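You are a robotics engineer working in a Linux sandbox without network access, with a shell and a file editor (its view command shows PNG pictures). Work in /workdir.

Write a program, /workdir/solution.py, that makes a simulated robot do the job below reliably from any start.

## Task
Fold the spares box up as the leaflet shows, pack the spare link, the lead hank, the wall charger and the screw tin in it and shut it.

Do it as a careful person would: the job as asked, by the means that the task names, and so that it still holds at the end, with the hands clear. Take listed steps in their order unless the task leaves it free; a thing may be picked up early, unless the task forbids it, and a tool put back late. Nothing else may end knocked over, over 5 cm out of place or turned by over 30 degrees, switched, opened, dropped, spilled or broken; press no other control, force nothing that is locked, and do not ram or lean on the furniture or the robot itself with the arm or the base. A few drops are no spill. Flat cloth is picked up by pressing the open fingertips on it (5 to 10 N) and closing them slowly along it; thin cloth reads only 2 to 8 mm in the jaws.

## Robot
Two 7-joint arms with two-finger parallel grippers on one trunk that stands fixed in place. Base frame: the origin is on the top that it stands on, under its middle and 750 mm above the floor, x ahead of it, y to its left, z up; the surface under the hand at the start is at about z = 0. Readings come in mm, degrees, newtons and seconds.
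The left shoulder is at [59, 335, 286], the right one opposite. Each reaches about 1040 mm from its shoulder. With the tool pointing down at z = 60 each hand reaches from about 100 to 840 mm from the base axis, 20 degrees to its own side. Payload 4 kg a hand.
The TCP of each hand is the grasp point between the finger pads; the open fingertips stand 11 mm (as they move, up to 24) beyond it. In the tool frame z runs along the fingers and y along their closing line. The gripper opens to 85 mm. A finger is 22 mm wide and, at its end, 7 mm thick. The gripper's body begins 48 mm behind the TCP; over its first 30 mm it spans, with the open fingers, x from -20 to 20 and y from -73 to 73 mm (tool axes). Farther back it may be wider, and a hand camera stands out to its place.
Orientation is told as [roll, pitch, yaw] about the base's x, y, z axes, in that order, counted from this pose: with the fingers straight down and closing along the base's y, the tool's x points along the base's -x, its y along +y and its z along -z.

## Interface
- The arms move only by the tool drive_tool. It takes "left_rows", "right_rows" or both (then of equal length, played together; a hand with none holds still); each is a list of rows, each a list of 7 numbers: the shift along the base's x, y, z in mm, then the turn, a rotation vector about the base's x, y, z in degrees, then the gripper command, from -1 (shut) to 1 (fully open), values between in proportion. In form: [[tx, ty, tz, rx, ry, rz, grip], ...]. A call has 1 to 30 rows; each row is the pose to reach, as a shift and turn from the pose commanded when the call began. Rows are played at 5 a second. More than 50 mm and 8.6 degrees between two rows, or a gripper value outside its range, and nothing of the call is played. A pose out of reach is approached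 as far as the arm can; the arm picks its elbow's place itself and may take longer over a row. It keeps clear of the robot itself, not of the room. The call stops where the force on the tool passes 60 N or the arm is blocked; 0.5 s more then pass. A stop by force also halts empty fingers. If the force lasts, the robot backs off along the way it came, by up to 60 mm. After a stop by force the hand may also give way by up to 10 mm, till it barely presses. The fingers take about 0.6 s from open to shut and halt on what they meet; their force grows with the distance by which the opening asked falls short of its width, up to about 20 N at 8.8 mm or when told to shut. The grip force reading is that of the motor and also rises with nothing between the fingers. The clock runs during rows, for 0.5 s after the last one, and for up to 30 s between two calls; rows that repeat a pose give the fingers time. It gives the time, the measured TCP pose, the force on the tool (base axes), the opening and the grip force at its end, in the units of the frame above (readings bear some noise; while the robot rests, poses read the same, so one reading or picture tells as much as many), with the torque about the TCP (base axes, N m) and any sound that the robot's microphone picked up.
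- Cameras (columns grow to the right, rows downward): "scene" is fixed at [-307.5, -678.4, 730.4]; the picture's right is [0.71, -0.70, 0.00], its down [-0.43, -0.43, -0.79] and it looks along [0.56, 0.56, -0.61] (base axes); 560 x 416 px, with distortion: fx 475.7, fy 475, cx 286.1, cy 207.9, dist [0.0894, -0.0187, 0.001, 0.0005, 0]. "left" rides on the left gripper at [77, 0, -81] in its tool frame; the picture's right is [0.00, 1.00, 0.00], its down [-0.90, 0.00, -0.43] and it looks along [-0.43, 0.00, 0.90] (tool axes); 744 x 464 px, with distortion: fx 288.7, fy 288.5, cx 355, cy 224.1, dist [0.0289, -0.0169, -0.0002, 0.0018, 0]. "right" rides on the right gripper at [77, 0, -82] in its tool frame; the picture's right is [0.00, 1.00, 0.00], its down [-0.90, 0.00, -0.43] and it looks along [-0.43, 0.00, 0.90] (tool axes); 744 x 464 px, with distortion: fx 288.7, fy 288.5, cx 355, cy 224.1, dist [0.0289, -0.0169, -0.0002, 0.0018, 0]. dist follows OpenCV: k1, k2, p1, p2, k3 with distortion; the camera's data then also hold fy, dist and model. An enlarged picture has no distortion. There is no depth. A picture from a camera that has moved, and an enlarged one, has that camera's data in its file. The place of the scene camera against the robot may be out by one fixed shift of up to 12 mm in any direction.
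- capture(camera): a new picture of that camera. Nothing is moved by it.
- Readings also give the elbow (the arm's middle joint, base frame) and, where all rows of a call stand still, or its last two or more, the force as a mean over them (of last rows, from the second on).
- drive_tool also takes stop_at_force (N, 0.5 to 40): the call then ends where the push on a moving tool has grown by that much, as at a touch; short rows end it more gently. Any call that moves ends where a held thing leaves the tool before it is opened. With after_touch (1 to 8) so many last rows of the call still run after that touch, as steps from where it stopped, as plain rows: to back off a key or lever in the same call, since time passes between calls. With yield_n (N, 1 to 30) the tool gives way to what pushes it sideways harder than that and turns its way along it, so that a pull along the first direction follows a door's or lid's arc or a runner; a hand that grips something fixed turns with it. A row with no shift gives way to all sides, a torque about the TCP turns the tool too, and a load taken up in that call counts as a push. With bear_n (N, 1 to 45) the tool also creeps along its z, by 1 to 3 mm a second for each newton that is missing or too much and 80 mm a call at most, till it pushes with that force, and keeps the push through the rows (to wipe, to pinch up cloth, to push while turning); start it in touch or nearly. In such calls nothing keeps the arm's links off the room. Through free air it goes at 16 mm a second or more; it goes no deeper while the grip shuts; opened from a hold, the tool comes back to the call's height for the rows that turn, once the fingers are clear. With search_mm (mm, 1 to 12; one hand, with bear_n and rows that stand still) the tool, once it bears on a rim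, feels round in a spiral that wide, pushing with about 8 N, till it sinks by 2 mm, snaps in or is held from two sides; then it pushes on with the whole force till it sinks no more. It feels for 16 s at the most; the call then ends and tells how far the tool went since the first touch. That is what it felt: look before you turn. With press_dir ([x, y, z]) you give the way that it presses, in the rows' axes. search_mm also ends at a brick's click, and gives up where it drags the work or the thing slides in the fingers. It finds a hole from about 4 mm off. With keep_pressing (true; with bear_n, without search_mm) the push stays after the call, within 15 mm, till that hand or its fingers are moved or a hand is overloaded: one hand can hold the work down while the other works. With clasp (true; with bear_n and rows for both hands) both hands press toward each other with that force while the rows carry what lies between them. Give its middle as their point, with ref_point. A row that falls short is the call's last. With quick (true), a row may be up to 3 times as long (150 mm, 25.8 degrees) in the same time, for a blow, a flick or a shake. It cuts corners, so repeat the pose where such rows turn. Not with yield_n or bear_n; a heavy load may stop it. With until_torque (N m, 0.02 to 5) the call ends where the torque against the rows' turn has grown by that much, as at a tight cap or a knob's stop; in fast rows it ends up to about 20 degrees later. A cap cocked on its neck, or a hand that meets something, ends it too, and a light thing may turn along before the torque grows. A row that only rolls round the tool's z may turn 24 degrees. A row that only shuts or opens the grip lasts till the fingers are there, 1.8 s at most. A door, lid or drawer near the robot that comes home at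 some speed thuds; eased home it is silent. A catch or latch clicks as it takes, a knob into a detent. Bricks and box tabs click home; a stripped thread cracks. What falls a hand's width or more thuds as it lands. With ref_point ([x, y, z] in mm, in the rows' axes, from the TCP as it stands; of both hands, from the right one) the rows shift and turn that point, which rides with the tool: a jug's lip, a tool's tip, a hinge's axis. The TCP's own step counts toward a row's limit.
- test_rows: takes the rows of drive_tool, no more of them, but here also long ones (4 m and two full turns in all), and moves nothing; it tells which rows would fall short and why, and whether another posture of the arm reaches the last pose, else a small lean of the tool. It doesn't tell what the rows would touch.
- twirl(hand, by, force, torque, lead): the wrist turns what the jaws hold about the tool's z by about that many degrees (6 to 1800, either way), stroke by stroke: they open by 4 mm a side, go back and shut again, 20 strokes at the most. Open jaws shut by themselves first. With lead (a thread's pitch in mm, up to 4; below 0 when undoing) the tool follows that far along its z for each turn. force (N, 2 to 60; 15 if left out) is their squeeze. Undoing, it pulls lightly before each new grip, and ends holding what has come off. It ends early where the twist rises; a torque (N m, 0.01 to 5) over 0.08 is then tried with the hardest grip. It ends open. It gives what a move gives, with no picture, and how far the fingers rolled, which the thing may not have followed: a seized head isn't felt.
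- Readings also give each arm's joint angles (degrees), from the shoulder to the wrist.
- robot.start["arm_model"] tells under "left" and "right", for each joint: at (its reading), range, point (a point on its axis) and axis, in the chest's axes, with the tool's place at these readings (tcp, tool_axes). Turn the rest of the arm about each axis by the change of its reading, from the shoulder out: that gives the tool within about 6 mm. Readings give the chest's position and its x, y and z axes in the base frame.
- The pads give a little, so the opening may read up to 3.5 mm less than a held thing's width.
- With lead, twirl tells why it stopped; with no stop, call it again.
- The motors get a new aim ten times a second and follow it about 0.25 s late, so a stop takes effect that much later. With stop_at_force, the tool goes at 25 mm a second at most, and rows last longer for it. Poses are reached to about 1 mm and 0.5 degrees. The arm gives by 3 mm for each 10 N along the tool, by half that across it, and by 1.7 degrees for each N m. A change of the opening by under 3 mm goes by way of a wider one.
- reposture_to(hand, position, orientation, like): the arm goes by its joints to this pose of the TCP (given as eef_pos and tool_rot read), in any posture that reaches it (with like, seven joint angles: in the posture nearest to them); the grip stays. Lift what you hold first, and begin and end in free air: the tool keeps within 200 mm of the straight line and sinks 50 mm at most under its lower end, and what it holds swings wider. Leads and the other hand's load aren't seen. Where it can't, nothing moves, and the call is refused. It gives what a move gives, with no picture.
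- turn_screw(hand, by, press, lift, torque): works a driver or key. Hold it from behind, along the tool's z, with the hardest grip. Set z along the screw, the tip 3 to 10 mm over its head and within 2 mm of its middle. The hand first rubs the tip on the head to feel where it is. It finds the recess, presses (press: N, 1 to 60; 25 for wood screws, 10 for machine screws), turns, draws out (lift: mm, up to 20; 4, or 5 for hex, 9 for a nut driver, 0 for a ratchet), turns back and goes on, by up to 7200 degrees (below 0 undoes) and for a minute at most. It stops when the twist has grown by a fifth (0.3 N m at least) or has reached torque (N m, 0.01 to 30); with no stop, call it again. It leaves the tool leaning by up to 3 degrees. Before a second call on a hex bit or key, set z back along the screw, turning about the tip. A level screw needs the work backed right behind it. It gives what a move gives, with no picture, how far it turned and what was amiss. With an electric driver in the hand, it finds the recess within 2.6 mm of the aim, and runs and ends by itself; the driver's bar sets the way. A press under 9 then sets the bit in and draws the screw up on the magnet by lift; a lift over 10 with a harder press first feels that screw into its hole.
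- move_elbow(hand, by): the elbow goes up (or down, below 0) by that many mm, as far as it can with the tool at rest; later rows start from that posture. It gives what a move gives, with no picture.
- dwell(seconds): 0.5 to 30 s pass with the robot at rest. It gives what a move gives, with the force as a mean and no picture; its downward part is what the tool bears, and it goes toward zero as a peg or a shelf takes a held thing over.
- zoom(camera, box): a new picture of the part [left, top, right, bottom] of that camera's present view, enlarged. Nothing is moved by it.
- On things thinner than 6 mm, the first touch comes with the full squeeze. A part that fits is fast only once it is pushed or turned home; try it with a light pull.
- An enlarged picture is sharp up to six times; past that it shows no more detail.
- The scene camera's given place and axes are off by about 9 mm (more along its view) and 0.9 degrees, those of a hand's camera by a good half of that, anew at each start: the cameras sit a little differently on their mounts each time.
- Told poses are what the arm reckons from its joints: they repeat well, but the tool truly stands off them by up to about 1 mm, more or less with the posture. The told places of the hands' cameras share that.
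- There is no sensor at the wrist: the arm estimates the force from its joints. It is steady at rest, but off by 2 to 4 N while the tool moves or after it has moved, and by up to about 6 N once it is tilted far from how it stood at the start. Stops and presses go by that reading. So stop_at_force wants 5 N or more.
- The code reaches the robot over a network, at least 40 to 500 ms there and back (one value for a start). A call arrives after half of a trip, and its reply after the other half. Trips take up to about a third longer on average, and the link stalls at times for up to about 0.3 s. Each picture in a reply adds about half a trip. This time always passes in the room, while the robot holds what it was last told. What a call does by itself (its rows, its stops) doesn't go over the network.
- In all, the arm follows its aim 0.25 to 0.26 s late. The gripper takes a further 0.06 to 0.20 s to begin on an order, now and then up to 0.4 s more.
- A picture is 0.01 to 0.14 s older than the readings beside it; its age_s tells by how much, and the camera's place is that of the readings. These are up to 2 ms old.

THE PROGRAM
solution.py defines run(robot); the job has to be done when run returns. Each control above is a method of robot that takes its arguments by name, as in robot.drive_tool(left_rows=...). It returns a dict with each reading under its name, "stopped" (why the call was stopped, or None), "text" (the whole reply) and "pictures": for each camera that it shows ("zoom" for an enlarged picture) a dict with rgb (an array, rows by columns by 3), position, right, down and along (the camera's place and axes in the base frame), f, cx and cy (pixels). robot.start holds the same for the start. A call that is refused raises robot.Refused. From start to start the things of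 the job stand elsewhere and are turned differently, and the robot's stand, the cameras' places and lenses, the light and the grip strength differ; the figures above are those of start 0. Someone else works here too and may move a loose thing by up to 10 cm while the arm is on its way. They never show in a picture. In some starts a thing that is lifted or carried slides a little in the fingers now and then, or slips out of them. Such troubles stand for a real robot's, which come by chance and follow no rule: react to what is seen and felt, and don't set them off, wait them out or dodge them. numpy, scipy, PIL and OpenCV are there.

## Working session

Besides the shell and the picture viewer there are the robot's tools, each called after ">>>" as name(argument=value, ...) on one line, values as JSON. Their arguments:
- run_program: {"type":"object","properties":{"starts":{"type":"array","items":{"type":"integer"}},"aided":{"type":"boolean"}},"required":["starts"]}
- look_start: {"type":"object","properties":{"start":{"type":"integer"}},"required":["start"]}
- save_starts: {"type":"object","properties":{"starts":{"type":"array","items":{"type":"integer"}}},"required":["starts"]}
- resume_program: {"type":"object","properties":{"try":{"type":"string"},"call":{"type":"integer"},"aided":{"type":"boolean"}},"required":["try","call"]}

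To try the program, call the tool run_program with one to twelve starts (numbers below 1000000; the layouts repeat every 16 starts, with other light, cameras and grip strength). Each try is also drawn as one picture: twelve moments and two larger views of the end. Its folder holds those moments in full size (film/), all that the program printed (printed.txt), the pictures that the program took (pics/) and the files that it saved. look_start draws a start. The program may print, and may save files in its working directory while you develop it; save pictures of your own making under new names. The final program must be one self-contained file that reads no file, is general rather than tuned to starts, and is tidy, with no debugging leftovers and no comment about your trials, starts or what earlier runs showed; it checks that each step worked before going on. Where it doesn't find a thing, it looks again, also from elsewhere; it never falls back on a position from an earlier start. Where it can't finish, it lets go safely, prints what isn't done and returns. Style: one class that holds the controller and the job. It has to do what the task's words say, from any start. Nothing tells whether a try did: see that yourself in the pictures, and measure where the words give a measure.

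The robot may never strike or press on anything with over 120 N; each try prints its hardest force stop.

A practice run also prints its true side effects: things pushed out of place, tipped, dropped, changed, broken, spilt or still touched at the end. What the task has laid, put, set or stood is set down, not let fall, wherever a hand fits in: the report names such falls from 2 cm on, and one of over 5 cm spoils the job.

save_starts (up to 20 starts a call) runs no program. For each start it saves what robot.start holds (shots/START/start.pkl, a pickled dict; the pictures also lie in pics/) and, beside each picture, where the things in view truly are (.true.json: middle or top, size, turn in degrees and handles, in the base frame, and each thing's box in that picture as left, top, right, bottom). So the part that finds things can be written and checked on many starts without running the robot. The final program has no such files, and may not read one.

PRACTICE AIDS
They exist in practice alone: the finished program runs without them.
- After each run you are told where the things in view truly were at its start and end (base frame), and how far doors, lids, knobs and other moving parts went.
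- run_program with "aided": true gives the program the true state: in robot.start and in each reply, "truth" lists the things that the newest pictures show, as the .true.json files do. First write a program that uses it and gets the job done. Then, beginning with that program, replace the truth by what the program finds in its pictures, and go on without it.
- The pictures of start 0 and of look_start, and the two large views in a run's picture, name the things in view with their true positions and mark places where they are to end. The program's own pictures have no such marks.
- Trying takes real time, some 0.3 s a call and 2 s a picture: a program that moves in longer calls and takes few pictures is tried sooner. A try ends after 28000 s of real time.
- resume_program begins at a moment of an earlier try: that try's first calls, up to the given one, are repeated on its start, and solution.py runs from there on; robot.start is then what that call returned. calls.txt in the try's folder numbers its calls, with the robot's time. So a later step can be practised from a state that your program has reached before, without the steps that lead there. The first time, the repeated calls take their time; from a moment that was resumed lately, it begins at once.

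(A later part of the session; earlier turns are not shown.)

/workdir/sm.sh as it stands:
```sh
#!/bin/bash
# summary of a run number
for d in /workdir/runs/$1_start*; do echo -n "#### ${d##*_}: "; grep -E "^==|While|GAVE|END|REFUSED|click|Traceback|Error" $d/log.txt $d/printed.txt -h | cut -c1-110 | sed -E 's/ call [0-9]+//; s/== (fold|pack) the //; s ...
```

>>> run_program(starts=[32,33,34,35,36,41,42,43], aided=true)

```text
start 32: the program ran to its end; ended at 1072 s after 428 calls; force stops 0; side effects: none; picture: runs/076_start32/film.png
truly, at the start (base frame, mm): spares box middle [169.0, -8.0, 2.0], turned -86.0 degrees; spare link middle [83.0, 185.0, 8.0], turned 21.0 degrees; spares box inside top [171.0, -8.0, 3.0], turned -86.0 degrees; lead hank middle [213.0, 215.0, 11.0], turned -23.0 degrees; screw tin middle [110.0, -235.0, 9.0], turned -73.0 degrees; box leaflet middle [352.0, -423.0, 133.0], turned -91.0 degrees; spares box right lid wing middle [344.0, -103.0, 2.0], turned to 0.0 degrees (shut 90.0, open 0.0); spares box left lid wing middle [331.0, 109.0, 2.0], turned to 0.0 degrees (shut 90.0, open 0.0); spares box right back ear middle [261.0, -118.0, 2.0], turned to 0.0 degrees (shut 90.0, open 0.0); spares box lid middle [335.0, 3.0, 2.0], turned to -0.0 degrees (shut 90.0, open 0.0); spares box lid flap middle [411.0, 8.0, 2.0], turned to 0.0 degrees (shut 90.0, open 0.0); spares box left back ear middle [246.0, 113.0, 2.0], turned to 0.0 degrees (shut 90.0, open 0.0); spares box back wall middle [255.0, -2.0, 2.0], turned to -0.0 degrees (shut 90.0, open 0.0); spares box right side middle [176.0, -123.0, 2.0], turned to 0.0 degrees (shut 90.0, open 0.0); spares box left side middle [162.0, 108.0, 2.0], turned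 to 0.0 degrees (shut 90.0, open 0.0); spares box right front ear middle [90.0, -129.0, 2.0], turned to 0.0 degrees (shut 90.0, open 0.0)
truly, at the end (base frame, mm): spares box middle [155.0, 26.0, 2.0], turned -87.0 degrees; spare link middle [190.0, 2.0, 11.0], turned 94.0 degrees; spares box inside top [157.0, 26.0, 3.0], turned -87.0 degrees; lead hank middle [152.0, 78.0, 14.0], turned 3.0 degrees; wall charger middle [-5.0, -269.0, 11.0], turned -57.0 degrees; screw tin middle [110.0, -235.0, 9.0], turned -73.0 degrees; spares box left back ear middle [214.0, 105.0, 21.0], turned to 90.1 degrees (shut 90.0, open 0.0); spares box left side middle [149.0, 123.0, 21.0], turned to 88.9 degrees (shut 90.0, open 0.0); spares box right side middle [161.0, -70.0, 21.0], turned to 89.6 degrees (shut 90.0, open 0.0); spares box left lid wing middle [317.0, 138.0, 12.0], turned to 45.6 degrees (shut 90.0, open 0.0); spares box right back ear middle [222.0, -45.0, 20.0], turned to 90.2 degrees (shut 90.0, open 0.0); spares box wall top middle [92.0, 23.0, 40.0], turned to 87.7 degrees (shut 90.0, open 0.0); spares box right lid wing middle [330.0, -65.0, 12.0], turned to 46.2 degrees (shut 90.0, open 0.0); spares box back wall middle [241.0, 31.0, 2.0], turned to 0.0 degrees (shut 90.0, open 0.0); box leaflet middle [352.0, -423.0, 133.0], turned -91.0 degrees; spares box inner wall middle [95.0, 23.0, 21.0], turned to 91.2 degrees (shut 90.0, open 0.0)
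truly, parts that move: spares box right lid wing turns from 90 (shut) to 0 (open) degrees: 0 at the start, 0 to 88.5 on the way, 46.2 at the end; spares box left lid wing turns from 90 (shut) to 0 (open) degrees: 0 at the start, 0 to 89.1 on the way, 45.6 at the end; spares box right back ear turns from 90 (shut) to 0 (open) degrees: 0 at the start, -77.6 to 172 on the way, 90.2 at the end; spares box lid turns from 90 (shut) to 0 (open) degrees: -0 at the start, -0.2 to 0.3 on the way, 0.1 at the end; spares box lid flap turns from 90 (shut) to 0 (open) degrees: 0 at the start, 0 to 172 on the way, 91 at the end; spares box left back ear turns from 90 (shut) to 0 (open) degrees: 0 at the start, -70.6 to 172 on the way, 90.1 at the end; spares box back wall turns from 90 (shut) to 0 (open) degrees: -0 at the start, -0.4 to 0.4 on the way, 0 at the end; spares box right side turns from 90 (shut) to 0 (open) degrees: 0 at the start, 0 to 160.6 on the way, 89.6 at the end

start 33: the program ran to its end; ended at 214 s after 59 calls; force stops 0; side effects: none; picture: runs/076_start33/film.png
truly, at the start (base frame, mm): spares box middle [195.0, 44.0, 2.0], turned -90.0 degrees; spare link middle [9.0, 217.0, 8.0], turned 17.0 degrees; spares box inside top [196.0, 44.0, 3.0], turned -90.0 degrees; lead hank middle [255.0, 259.0, 11.0], turned 26.0 degrees; wall charger middle [68.0, -147.0, 11.0], turned -50.0 degrees; screw tin middle [149.0, -161.0, 9.0], turned -74.0 degrees; spares box left lid wing middle [364.0, 149.0, 2.0], turned to 0.0 degrees (shut 90.0, open 0.0); spares box right lid wing middle [363.0, -63.0, 2.0], turned to 0.0 degrees (shut 90.0, open 0.0); spares box right back ear middle [279.0, -72.0, 2.0], turned to 0.0 degrees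 (shut 90.0, open 0.0); spares box lid middle [361.0, 43.0, 2.0], turned to -0.0 degrees (shut 90.0, open 0.0); spares box left back ear middle [280.0, 159.0, 2.0], turned to 0.0 degrees (shut 90.0, open 0.0); box leaflet middle [340.0, -305.0, 133.0], turned -92.0 degrees; spares box lid flap middle [437.0, 43.0, 2.0], turned to 0.0 degrees (shut 90.0, open 0.0); spares box back wall middle [280.0, 44.0, 2.0], turned to -0.0 degrees (shut 90.0, open 0.0); spares box right side middle [194.0, -71.0, 2.0], turned to 0.0 degrees (shut 90.0, open 0.0); spares box left side middle [195.0, 160.0, 2.0], turned to 0.0 degrees (shut 90.0, open 0.0)
truly, at the end (base frame, mm): spares box middle [195.0, 44.0, 2.0], turned -90.0 degrees; spare link middle [9.0, 217.0, 8.0], turned 17.0 degrees; spares box inside top [196.0, 44.0, 3.0], turned -90.0 degrees; lead hank middle [255.0, 259.0, 11.0], turned 26.0 degrees; wall charger middle [68.0, -147.0, 11.0], turned -50.0 degrees; screw tin middle [149.0, -161.0, 9.0], turned -74.0 degrees; box leaflet middle [340.0, -305.0, 133.0], turned -92.0 degrees; spares box left side middle [195.0, 160.0, 2.0], turned to 0.2 degrees (shut 90.0, open 0.0); spares box left back ear middle [280.0, 159.0, 2.0], turned to 0.2 degrees (shut 90.0, open 0.0); spares box right side middle [194.0, -55.0, 21.0], turned to 82.6 degrees (shut 90.0, open 0.0); spares box right back ear middle [275.0, -68.0, 19.0], turned to -36.8 degrees (shut 90.0, open 0.0); spares box left front ear middle [108.0, 160.0, 2.0], turned to 0.0 degrees (shut 90.0, open 0.0); spares box right front ear middle [112.0, -68.0, 18.0], turned to -36.8 degrees (shut 90.0, open 0.0); spares box left lid wing middle [364.0, 150.0, 2.0], turned to -0.0 degrees (shut 90.0, open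 0.0); spares box back wall middle [280.0, 44.0, 2.0], turned to 0.0 degrees (shut 90.0, open 0.0); spares box front wall middle [109.0, 45.0, 2.0], turned to 0.1 degrees (shut 90.0, open 0.0)
truly, parts that move: spares box left lid wing turns from 90 (shut) to 0 (open) degrees: 0 at the start, 0 to 0 on the way, -0 at the end; spares box right lid wing turns from 90 (shut) to 0 (open) degrees: 0 at the start, 0 to 0 on the way, 0 at the end; spares box right back ear turns from 90 (shut) to 0 (open) degrees: 0 at the start, -72.5 to 0.1 on the way, -36.8 at the end; spares box lid turns from 90 (shut) to 0 (open) degrees: -0 at the start, -0 to -0 on the way, -0 at the end; spares box left back ear turns from 90 (shut) to 0 (open) degrees: 0 at the start, 0 to 0.2 on the way, 0.2 at the end; spares box lid flap turns from 90 (shut) to 0 (open) degrees: 0 at the start, 0 to 0 on the way, 0 at the end; spares box back wall turns from 90 (shut) to 0 (open) degrees: -0 at the start, -0 to 0.2 on the way, 0 at the end; spares box right side turns from 90 (shut) to 0 (open) degrees: 0 at the start, -0.1 to 159.9 on the way, 82.6 at the end

start 34: the program ran to its end; ended at 1562 s after 533 calls; force stops 0; side effects: none; picture: runs/076_start34/film.png
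truly, at the start (base frame, mm): spares box middle [161.0, -3.0, 2.0], turned 91.0 degrees; spare link middle [208.0, -195.0, 8.0], turned 178.0 degrees; spares box inside top [159.0, -3.0, 3.0], turned 91.0 degrees; lead hank middle [42.0, -208.0, 11.0], turned 150.0 degrees; wall charger middle [270.0, 207.0, 11.0], turned 126.0 degrees; screw tin middle [88.0, 246.0, 9.0], turned 84.0 degrees; spares box left front ear middle [249.0, -117.0, 2.0], turned to 0.0 degrees (shut 90.0, open 0.0); spares box inner wall middle [291.0, -1.0, 2.0], turned to 0.0 degrees (shut 90.0, open 0.0); spares box wall top middle [269.0, -2.0, 2.0], turned to -0.0 degrees (shut 90.0, open 0.0); spares box right front ear middle [246.0, 113.0, 2.0], turned to 0.0 degrees (shut 90.0, open 0.0); spares box front wall middle [247.0, -2.0, 2.0], turned to -0.0 degrees (shut 90.0, open 0.0); spares box left side middle [162.0, -119.0, 2.0], turned to 0.0 degrees (shut 90.0, open 0.0); spares box right side middle [159.0, 113.0, 2.0], turned to 0.0 degrees (shut 90.0, open 0.0)
truly, at the end (base frame, mm): spares box middle [215.0, 37.0, 2.0], turned -89.0 degrees; spares box inside top [216.0, 37.0, 3.0], turned -89.0 degrees; spares box left lid wing middle [215.0, 129.0, 25.0], turned to 87.0 degrees (shut 90.0, open 0.0); spares box left side middle [213.0, 133.0, 21.0], turned to 89.6 degrees (shut 90.0, open 0.0); spares box lid middle [219.0, 37.0, 39.0], turned to 90.0 degrees (shut 90.0, open 0.0); spares box right lid wing middle [218.0, -56.0, 25.0], turned to 86.9 degrees (shut 90.0, open 0.0); spares box wall top middle [151.0, 35.0, 40.0], turned to 90.9 degrees (shut 90.0, open 0.0); spares box right side middle [216.0, -60.0, 21.0], turned to 89.3 degrees (shut 90.0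, open 0.0); spares box lid flap middle [158.0, 36.0, 23.0], turned to 90.3 degrees (shut 90.0, open 0.0); spares box right front ear middle [153.0, -38.0, 21.0], turned to 89.5 degrees (shut 90.0, open 0.0); spares box inner wall middle [155.0, 36.0, 21.0], turned to 88.0 degrees (shut 90.0, open 0.0); spares box front wall middle [148.0, 35.0, 21.0], turned to 89.2 degrees (shut 90.0, open 0.0); spares box right back ear middle [279.0, -37.0, 21.0], turned to 90.1 degrees (shut 90.0, open 0.0); spares box back wall middle [281.0, 38.0, 21.0], turned to 90.7 degrees (shut 90.0, open 0.0)
truly, parts that move: spares box left front ear turns from 90 (shut) to 0 (open) degrees: 0 at the start, -74.3 to 166.4 on the way, 89.5 at the end; spares box inner wall turns from 90 (shut) to 0 (open) degrees: 0 at the start, 0 to 152.4 on the way, 88 at the end; spares box wall top turns from 90 (shut) to 0 (open) degrees: -0 at the start, -0 to 92.9 on the way, 90.9 at the end; spares box right front ear turns from 90 (shut) to 0 (open) degrees: 0 at the start, -72.7 to 159.3 on the way, 89.5 at the end; spares box front wall turns from 90 (shut) to 0 (open) degrees: -0 at the start, -0.2 to 90.8 on the way, 89.2 at the end; spares box left side turns from 90 (shut) to 0 (open) degrees: 0 at the start, 0 to 160.3 on the way, 89.6 at the end; spares box right side turns from 90 (shut) to 0 (open) degrees: 0 at the start, 0 to 159.9 on the way, 89.3 at the end; spares box right back ear turns from 90 (shut) to 0 (open) degrees: 0 at the start, -72.7 to 171.8 on the way, 90.1 at the end

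start 35: the program ran to its end; ended at 1543 s after 609 calls; force stops 1, the hardest at 60 N; side effects: none; picture: runs/076_start35/film.png
truly, at the start (base frame, mm): spares box middle [166.0, -21.0, 2.0], turned 86.0 degrees; spare link middle [236.0, -241.0, 8.0], turned 164.0 degrees; spares box inside top [165.0, -21.0, 3.0], turned 86.0 degrees; lead hank middle [43.0, -215.0, 11.0], turned 146.0 degrees; wall charger middle [152.0, 163.0, 11.0], turned 111.0 degrees; screw tin middle [73.0, 227.0, 9.0], turned 84.0 degrees; spares box right front ear middle [262.0, 87.0, 2.0], turned to 0.0 degrees (shut 90.0, open 0.0); spares box left front ear middle [244.0, -143.0, 2.0], turned to 0.0 degrees (shut 90.0, open 0.0); spares box inner wall middle [296.0, -31.0, 2.0], turned to 0.0 degrees (shut 90.0, open 0.0); spares box wall top middle [274.0, -30.0, 2.0], turned to -0.0 degrees (shut 90.0, open 0.0); spares box front wall middle [252.0, -28.0, 2.0], turned to -0.0 degrees (shut 90.0, open 0.0); spares box right side middle [175.0, 94.0, 2.0], turned to 0.0 degrees (shut 90.0, open 0.0); spares box left side middle [157.0, -136.0, 2.0], turned to 0.0 degrees (shut 90.0, open 0.0)
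truly, at the end (base frame, mm): spares box middle [210.0, 37.0, 2.0], turned -88.0 degrees; spares box inside top [212.0, 37.0, 3.0], turned -88.0 degrees; spares box left lid wing middle [209.0, 130.0, 25.0], turned to 86.8 degrees (shut 90.0, open 0.0); spares box left side middle [207.0, 134.0, 21.0], turned to 89.1 degrees (shut 90.0, open 0.0); spares box lid middle [215.0, 37.0, 39.0], turned to 90.0 degrees (shut 90.0, open 0.0); spares box right lid wing middle [215.0, -55.0, 25.0], turned to 86.8 degrees (shut 90.0, open 0.0); spares box wall top middle [146.0, 35.0, 40.0], turned to 89.4 degrees (shut 90.0, open 0.0); spares box right side middle [213.0, -60.0, 21.0], turned to 89.0 degrees (shut 90.0, open 0.0); spares box lid flap middle [153.0, 35.0, 23.0], turned to 90.3 degrees (shut 90.0, open 0.0); spares box right front ear middle [149.0, -38.0, 21.0], turned to 89.5 degrees (shut 90.0, open 0.0); spares box back wall middle [276.0, 39.0, 21.0], turned to 90.7 degrees (shut 90.0, open 0.0); spares box inner wall middle [150.0, 35.0, 21.0], turned to 89.5 degrees (shut 90.0, open 0.0); spares box right back ear middle [276.0, -36.0, 21.0], turned to 90.1 degrees (shut 90.0, open 0.0); spares box front wall middle [143.0, 35.0, 21.0], turned to 89.2 degrees (shut 90.0, open 0.0); box leaflet middle [-113.0, 340.0, 133.0], turned 94.0 degrees
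truly, parts that move: spares box right front ear turns from 90 (shut) to 0 (open) degrees: 0 at the start, -72.3 to 165 on the way, 89.5 at the end; spares box left front ear turns from 90 (shut) to 0 (open) degrees: 0 at the start, -61.7 to 161.8 on the way, 89.5 at the end; spares box inner wall turns from 90 (shut) to 0 (open) degrees: 0 at the start, 0 to 154.4 on the way, 89.5 at the end; spares box wall top turns from 90 (shut) to 0 (open) degrees: -0 at the start, -1.3 to 91.9 on the way, 89.4 at the end; spares box front wall turns from 90 (shut) to 0 (open) degrees: -0 at the start, -0.3 to 90.8 on the way, 89.2 at the end; spares box right side turns from 90 (shut) to 0 (open) degrees: 0 at the start, 0 to 159.9 on the way, 89 at the end; spares box left side turns from 90 (shut) to 0 (open) degrees: 0 at the start, 0 to 156.8 on the way, 89.1 at the end; spares box right back ear turns from 90 (shut) to 0 (open) degrees: 0 at the start, -72.3 to 172 on the way, 90.1 at the end

start 36: the program ran to its end; ended at 1215 s after 550 calls; force stops 1, the hardest at 60 N; side effects: none; picture: runs/076_start36/film.png
truly, at the start (base frame, mm): spares box middle [197.0, -7.0, 2.0], turned -102.0 degrees; spare link middle [16.0, 170.0, 8.0], turned 26.0 degrees; spares box inside top [199.0, -8.0, 3.0], turned -102.0 degrees; lead hank middle [154.0, 215.0, 11.0], turned -15.0 degrees; spares box left lid wing middle [384.0, 61.0, 2.0], turned to 0.0 degrees (shut 90.0, open 0.0); spares box left back ear middle [304.0, 88.0, 2.0], turned to 0.0 degrees (shut 90.0, open 0.0); spares box right lid wing middle [340.0, -146.0, 2.0], turned to 0.0 degrees (shut 90.0, open 0.0); box leaflet middle [357.0, -409.0, 133.0], turned -82.0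 degrees; spares box lid flap middle [434.0, -58.0, 2.0], turned to 0.0 degrees (shut 90.0, open 0.0); spares box lid middle [360.0, -42.0, 2.0], turned to -0.0 degrees (shut 90.0, open 0.0); spares box left side middle [221.0, 106.0, 2.0], turned to 0.0 degrees (shut 90.0, open 0.0); spares box right back ear middle [256.0, -138.0, 2.0], turned to 0.0 degrees (shut 90.0, open 0.0); spares box back wall middle [281.0, -25.0, 2.0], turned to -0.0 degrees (shut 90.0, open 0.0); spares box right side middle [173.0, -120.0, 2.0], turned to 0.0 degrees (shut 90.0, open 0.0); spares box left front ear middle [136.0, 124.0, 2.0], turned to 0.0 degrees (shut 90.0, open 0.0); spares box front wall middle [113.0, 11.0, 2.0], turned to -0.0 degrees (shut 90.0, open 0.0)
truly, at the end (base frame, mm): spares box middle [189.0, 17.0, 2.0], turned -89.0 degrees; spares box inside top [191.0, 17.0, 3.0], turned -89.0 degrees; spares box left lid wing middle [189.0, 110.0, 25.0], turned to 86.8 degrees (shut 90.0, open 0.0); spares box left side middle [186.0, 114.0, 21.0], turned to 88.9 degrees (shut 90.0, open 0.0); spares box right lid wing middle [194.0, -76.0, 25.0], turned to 86.9 degrees (shut 90.0, open 0.0); spares box right side middle [192.0, -80.0, 21.0], turned to 89.2 degrees (shut 90.0, open 0.0); spares box lid middle [193.0, 17.0, 39.0], turned to 90.2 degrees (shut 90.0, open 0.0); spares box right back ear middle [254.0, -56.0, 21.0], turned to 90.1 degrees (shut 90.0, open 0.0); spares box right front ear middle [127.0, -58.0, 21.0], turned to 89.5 degrees (shut 90.0, open 0.0); spares box wall top middle [125.0, 15.0, 40.0], turned to 89.4 degrees (shut 90.0, open 0.0); spares box back wall middle [255.0, 19.0, 21.0], turned to 90.7 degrees (shut 90.0, open 0.0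); box leaflet middle [357.0, -409.0, 133.0], turned -82.0 degrees; spares box lid flap middle [132.0, 15.0, 23.0], turned to 90.2 degrees (shut 90.0, open 0.0); spares box inner wall middle [129.0, 15.0, 21.0], turned to 89.6 degrees (shut 90.0, open 0.0); spares box front wall middle [122.0, 15.0, 21.0], turned to 89.2 degrees (shut 90.0, open 0.0)
truly, parts that move: spares box left lid wing turns from 90 (shut) to 0 (open) degrees: 0 at the start, -0.1 to 91.6 on the way, 86.8 at the end; spares box left back ear turns from 90 (shut) to 0 (open) degrees: 0 at the start, -66.8 to 172 on the way, 90.1 at the end; spares box right lid wing turns from 90 (shut) to 0 (open) degrees: 0 at the start, 0 to 98.4 on the way, 86.9 at the end; spares box lid flap turns from 90 (shut) to 0 (open) degrees: 0 at the start, 0 to 172 on the way, 90.2 at the end; spares box lid turns from 90 (shut) to 0 (open) degrees: -0 at the start, -0.2 to 90.2 on the way, 90.2 at the end; spares box left side turns from 90 (shut) to 0 (open) degrees: 0 at the start, 0 to 158.3 on the way, 88.9 at the end; spares box right back ear turns from 90 (shut) to 0 (open) degrees: 0 at the start, -72.7 to 172 on the way, 90.1 at the end; spares box back wall turns from 90 (shut) to 0 (open) degrees: -0 at the start, -0.3 to 90.7 on the way, 90.7 at the end

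start 41: the program ran to its end; ended at 1288 s after 554 calls; force stops 0; side effects: none; picture: runs/076_start41/film.png
truly, at the start (base frame, mm): spares box middle [200.0, -16.0, 2.0], turned -96.0 degrees; spare link middle [132.0, 222.0, 8.0], turned 3.0 degrees; spares box inside top [201.0, -16.0, 3.0], turned -96.0 degrees; lead hank middle [270.0, 171.0, 11.0], turned -3.0 degrees; wall charger middle [55.0, -198.0, 11.0], turned -120.0 degrees; screw tin middle [130.0, -263.0, 9.0], turned -68.0 degrees; spares box left lid wing middle [379.0, 72.0, 2.0], turned to 0.0 degrees (shut 90.0, open 0.0); spares box left back ear middle [296.0, 90.0, 2.0], turned to 0.0 degrees (shut 90.0, open 0.0); spares box lid flap middle [441.0, -41.0, 2.0], turned to 0.0 degrees (shut 90.0, open 0.0); spares box lid middle [365.0, -33.0, 2.0], turned to -0.0 degrees (shut 90.0, open 0.0); box leaflet middle [368.0, -372.0, 133.0], turned -87.0 degrees; spares box back wall middle [285.0, -25.0, 2.0], turned to -0.0 degrees (shut 90.0, open 0.0); spares box left side middle [212.0, 99.0, 2.0], turned to 0.0 degrees (shut 90.0, open 0.0); spares box right lid wing middle [357.0, -139.0, 2.0], turned to 0.0 degrees (shut 90.0, open 0.0); spares box right back ear middle [272.0, -140.0, 2.0], turned to 0.0 degrees (shut 90.0, open 0.0); spares box left front ear middle [125.0, 108.0, 2.0], turned to 0.0 degrees (shut 90.0, open 0.0)
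truly, at the end (base frame, mm): spares box middle [190.0, 17.0, 2.0], turned -90.0 degrees; spares box inside top [192.0, 17.0, 3.0], turned -90.0 degrees; spares box left lid wing middle [192.0, 110.0, 25.0], turned to 86.8 degrees (shut 90.0, open 0.0); spares box left side middle [190.0, 114.0, 21.0], turned to 88.9 degrees (shut 90.0, open 0.0); spares box right lid wing middle [193.0, -76.0, 25.0], turned to 86.9 degrees (shut 90.0, open 0.0); spares box right side middle [191.0, -80.0, 21.0], turned to 89.2 degrees (shut 90.0, open 0.0); spares box right back ear middle [254.0, -58.0, 21.0], turned to 90.1 degrees (shut 90.0, open 0.0); spares box lid middle [195.0, 17.0, 39.0], turned to 90.1 degrees (shut 90.0, open 0.0); box leaflet middle [368.0, -372.0, 133.0], turned -87.0 degrees; spares box right front ear middle [127.0, -57.0, 21.0], turned to 89.5 degrees (shut 90.0, open 0.0); spares box wall top middle [127.0, 16.0, 40.0], turned to 88.3 degrees (shut 90.0, open 0.0); spares box back wall middle [257.0, 17.0, 21.0], turned to 90.7 degrees (shut 90.0, open 0.0); spares box lid flap middle [134.0, 17.0, 23.0], turned to 90.3 degrees (shut 90.0, open 0.0); spares box inner wall middle [131.0, 17.0, 21.0], turned to 90.6 degrees (shut 90.0, open 0.0); spares box front wall middle [124.0, 16.0, 21.0], turned to 89.2 degrees (shut 90.0, open 0.0)
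truly, parts that move: spares box left lid wing turns from 90 (shut) to 0 (open) degrees: 0 at the start, 0 to 97.3 on the way, 86.8 at the end; spares box left back ear turns from 90 (shut) to 0 (open) degrees: 0 at the start, -78.6 to 172 on the way, 90 at the end; spares box lid flap turns from 90 (shut) to 0 (open) degrees: 0 at the start, 0 to 172 on the way, 90.3 at the end; spares box lid turns from 90 (shut) to 0 (open) degrees: -0 at the start, -0.1 to 90.1 on the way, 90.1 at the end; spares box back wall turns from 90 (shut) to 0 (open) degrees: -0 at the start, -0.7 to 90.7 on the way, 90.7 at the end; spares box left side turns from 90 (shut) to 0 (open) degrees: 0 at the start, 0 to 160.8 on the way, 88.9 at the end; spares box right lid wing turns from 90 (shut) to 0 (open) degrees: 0 at the start, 0 to 94.1 on the way, 86.9 at the end; spares box right back ear turns from 90 (shut) to 0 (open) degrees: 0 at the start, -78.3 to 172 on the way, 90.1 at the end

start 42: the program ran to its end; ended at 1322 s after 480 calls; force stops 0; side effects: none; picture: runs/076_start42/film.png
truly, at the start (base frame, mm): spares box middle [136.0, -2.0, 2.0], turned 92.0 degrees; spare link middle [177.0, -259.0, 8.0], turned -150.0 degrees; spares box inside top [134.0, -2.0, 3.0], turned 92.0 degrees; lead hank middle [41.0, -251.0, 11.0], turned 178.0 degrees; wall charger middle [218.0, 193.0, 11.0], turned 129.0 degrees; screw tin middle [133.0, 185.0, 9.0], turned 99.0 degrees; spares box inner wall middle [266.0, 2.0, 2.0], turned to 0.0 degrees (shut 90.0, open 0.0); spares box wall top middle [244.0, 1.0, 2.0], turned to -0.0 degrees (shut 90.0, open 0.0); spares box right front ear middle [219.0, 116.0, 2.0], turned to 0.0 degrees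 (shut 90.0, open 0.0); spares box front wall middle [222.0, 0.0, 2.0], turned to -0.0 degrees (shut 90.0, open 0.0); spares box left front ear middle [226.0, -115.0, 2.0], turned to 0.0 degrees (shut 90.0, open 0.0); spares box right side middle [133.0, 113.0, 2.0], turned to 0.0 degrees (shut 90.0, open 0.0); spares box left side middle [140.0, -118.0, 2.0], turned to 0.0 degrees (shut 90.0, open 0.0)
truly, at the end (base frame, mm): spares box middle [126.0, 20.0, 2.0], turned -85.0 degrees; spare link middle [163.0, -3.0, 11.0], turned -84.0 degrees; spares box inside top [128.0, 20.0, 3.0], turned -85.0 degrees; lead hank middle [41.0, -251.0, 11.0], turned 178.0 degrees; wall charger middle [254.0, 275.0, 11.0], turned 96.0 degrees; screw tin middle [176.0, 255.0, 9.0], turned 130.0 degrees; spares box left back ear middle [182.0, 100.0, 21.0], turned to 90.1 degrees (shut 90.0, open 0.0); spares box left side middle [117.0, 116.0, 21.0], turned to 89.5 degrees (shut 90.0, open 0.0); spares box left lid wing middle [285.0, 137.0, 12.0], turned to 46.0 degrees (shut 90.0, open 0.0); spares box right side middle [135.0, -77.0, 21.0], turned to 88.7 degrees (shut 90.0, open 0.0); spares box right back ear middle [196.0, -49.0, 21.0], turned to 89.7 degrees (shut 90.0, open 0.0); spares box right lid wing middle [304.0, -66.0, 12.0], turned to 47.0 degrees (shut 90.0, open 0.0); spares box back wall middle [212.0, 28.0, 2.0], turned to 0.0 degrees (shut 90.0, open 0.0); spares box wall top middle [63.0, 14.0, 40.0], turned to 87.6 degrees (shut 90.0, open 0.0); spares box lid middle [292.0, 35.0, 2.0], turned to 0.1 degrees (shut 90.0, open 0.0); spares box lid flap middle [353.0, 41.0, 17.0], turned to 90.7 degrees (shut 90.0, open 0.0)
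truly, parts that move: spares box inner wall turns from 90 (shut) to 0 (open) degrees: 0 at the start, 0 to 154 on the way, 91.3 at the end; spares box wall top turns from 90 (shut) to 0 (open) degrees: -0 at the start, -0 to 90 on the way, 87.6 at the end; spares box right front ear turns from 90 (shut) to 0 (open) degrees: 0 at the start, -72.4 to 165.7 on the way, 89.5 at the end; spares box front wall turns from 90 (shut) to 0 (open) degrees: -0 at the start, -0.2 to 90.8 on the way, 89.2 at the end; spares box left front ear turns from 90 (shut) to 0 (open) degrees: 0 at the start, -78.4 to 165.7 on the way, 89.5 at the end; spares box right side turns from 90 (shut) to 0 (open) degrees: 0 at the start, 0 to 159.9 on the way, 88.7 at the end; spares box left side turns from 90 (shut) to 0 (open) degrees: 0 at the start, 0 to 160.7 on the way, 89.5 at the end; spares box right back ear turns from 90 (shut) to 0 (open) degrees: 0 at the start, -72.3 to 172 on the way, 89.7 at the end

start 43: the program ran to its end; ended at 1245 s after 539 calls; force stops 0; side effects: none; picture: runs/076_start43/film.png
truly, at the start (base frame, mm): spares box middle [146.0, 15.0, 2.0], turned -83.0 degrees; spare link middle [41.0, 173.0, 8.0], turned 7.0 degrees; spares box inside top [148.0, 15.0, 3.0], turned -83.0 degrees; lead hank middle [166.0, 214.0, 11.0], turned -7.0 degrees; wall charger middle [105.0, -193.0, 11.0], turned -102.0 degrees; spares box right lid wing middle [327.0, -69.0, 2.0], turned to 0.0 degrees (shut 90.0, open 0.0); spares box left lid wing middle [301.0, 141.0, 2.0], turned to 0.0 degrees (shut 90.0, open 0.0); spares box lid flap middle [387.0, 45.0, 2.0], turned to 0.0 degrees (shut 90.0, open 0.0); spares box right back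 ear middle [245.0, -89.0, 2.0], turned to 0.0 degrees (shut 90.0, open 0.0); box leaflet middle [360.0, -403.0, 133.0], turned -94.0 degrees; spares box lid middle [311.0, 36.0, 2.0], turned to -0.0 degrees (shut 90.0, open 0.0); spares box left back ear middle [216.0, 140.0, 2.0], turned to 0.0 degrees (shut 90.0, open 0.0); spares box back wall middle [232.0, 26.0, 2.0], turned to -0.0 degrees (shut 90.0, open 0.0); spares box right side middle [161.0, -100.0, 2.0], turned to 0.0 degrees (shut 90.0, open 0.0); spares box left side middle [132.0, 130.0, 2.0], turned to 0.0 degrees (shut 90.0, open 0.0); spares box right front ear middle [75.0, -110.0, 2.0], turned to 0.0 degrees (shut 90.0, open 0.0)
truly, at the end (base frame, mm): spares box middle [190.0, 17.0, 2.0], turned -89.0 degrees; spares box inside top [192.0, 17.0, 3.0], turned -89.0 degrees; spares box left lid wing middle [190.0, 109.0, 25.0], turned to 86.8 degrees (shut 90.0, open 0.0); spares box left side middle [188.0, 113.0, 21.0], turned to 88.8 degrees (shut 90.0, open 0.0); spares box right lid wing middle [194.0, -76.0, 25.0], turned to 86.9 degrees (shut 90.0, open 0.0); spares box right side middle [192.0, -80.0, 21.0], turned to 89.4 degrees (shut 90.0, open 0.0); spares box lid middle [195.0, 17.0, 39.0], turned to 90.0 degrees (shut 90.0, open 0.0); spares box right back ear middle [255.0, -57.0, 21.0], turned to 90.1 degrees (shut 90.0, open 0.0); spares box right front ear middle [128.0, -58.0, 21.0], turned to 89.5 degrees (shut 90.0, open 0.0); spares box wall top middle [126.0, 15.0, 40.0], turned to 86.4 degrees (shut 90.0, open 0.0); spares box back wall middle [256.0, 18.0, 21.0], turned to 90.7 degrees (shut 90.0, open 0.0); box leaflet middle [360.0, -403.0, 133.0], turned -94.0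 degrees; spares box lid flap middle [133.0, 15.0, 23.0], turned to 90.4 degrees (shut 90.0, open 0.0); spares box inner wall middle [130.0, 15.0, 21.0], turned to 92.5 degrees (shut 90.0, open 0.0); spares box front wall middle [123.0, 15.0, 21.0], turned to 89.2 degrees (shut 90.0, open 0.0)
truly, parts that move: spares box right lid wing turns from 90 (shut) to 0 (open) degrees: 0 at the start, 0 to 102.6 on the way, 86.9 at the end; spares box left lid wing turns from 90 (shut) to 0 (open) degrees: 0 at the start, 0 to 101.8 on the way, 86.8 at the end; spares box lid flap turns from 90 (shut) to 0 (open) degrees: 0 at the start, 0 to 172 on the way, 90.4 at the end; spares box right back ear turns from 90 (shut) to 0 (open) degrees: 0 at the start, -78 to 172 on the way, 90.1 at the end; spares box lid turns from 90 (shut) to 0 (open) degrees: -0 at the start, -0.1 to 90 on the way, 90 at the end; spares box left back ear turns from 90 (shut) to 0 (open) degrees: 0 at the start, -48.3 to 172 on the way, 90 at the end; spares box back wall turns from 90 (shut) to 0 (open) degrees: -0 at the start, -0.4 to 90.7 on the way, 90.7 at the end; spares box right side turns from 90 (shut) to 0 (open) degrees: 0 at the start, 0 to 160.7 on the way, 89.4 at the end
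```

```bash
cd /workdir; ./sm.sh 076 2>&1 | head -150; wc -l src/*.py
```

```text
#### start32: ......inner wall|front wall|CLICK|..lid flap|spare link|lead hank|wall charger|!the hand has missed the wall charger.|7 !no hand can carry the wall charger.|END calls 428 1071.6 cpu 95 |

#### start33: ..5 !there is no room to work on the box.|END calls 59 213.3 cpu 56 |

#### start34: ......inner wall|front wall|CLICK|..lid flap|spare link|lead hank|wall charger|screw tin|2 back wall|== shut the lid|END calls 533 1560.9 cpu 97 |

#### start35: ......inner wall|front wall|!stopped in row 2 (left hand): the force on the tool passed its limit at 6|CLICK|..lid flap|spare link|lead hank|wall charger|!the hand has missed the wall charger.|screw tin|2 back wall|== shut the lid|END calls 609 1542.8 cpu 112 |

#### start36: ...!stopped in row 14 (left hand): the force on the tool passed its limit|...inner wall|front wall|CLICK|..lid flap|spare link|lead hank|wall charger|screw tin|2 back wall|== shut the lid|END calls 550 1215.0 cpu 103 |

#### start41: ......inner wall|front wall|CLICK|..lid flap|spare link|lead hank|wall charger|screw tin|2 back wall|== shut the lid|END calls 554 1288.0 cpu 99 |

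#### start42: .!the hand has lost what it held.|.....inner wall|front wall|CLICK|..lid flap|spare link|!the hand has missed the spare link.|lead hank|16 REFUSED reposture_to it found no way there; nothing moved|!the left hand has no free way.|13 REFUSED reposture_to it found no way there; nothing moved|!the left hand has no free way.|6 !no hand can carry the lead hank.|END calls 480 1321.0 cpu 102 |

#### start43: ......inner wall|front wall|CLICK|..lid flap|spare link|lead hank|wall charger|screw tin|2 back wall|== shut the lid|END calls 539 1244.5 cpu 99 |

   290 src/a_head.py
    88 src/b_model.py
   274 src/b_see.py
   397 src/c_ctl.py
   237 src/d_ops.py
   124 src/e_things.py
   101 src/f_look.py
   128 src/g_job.py
     2 src/t1.py
    11 src/t2.py
     7 src/t3.py
     4 src/t4.py
    26 src/t5.py
     8 src/t6.py
    14 src/t7.py
    16 src/t8.py
    10 src/t9.py
    99 src/z_dev.py
  1836 total
```

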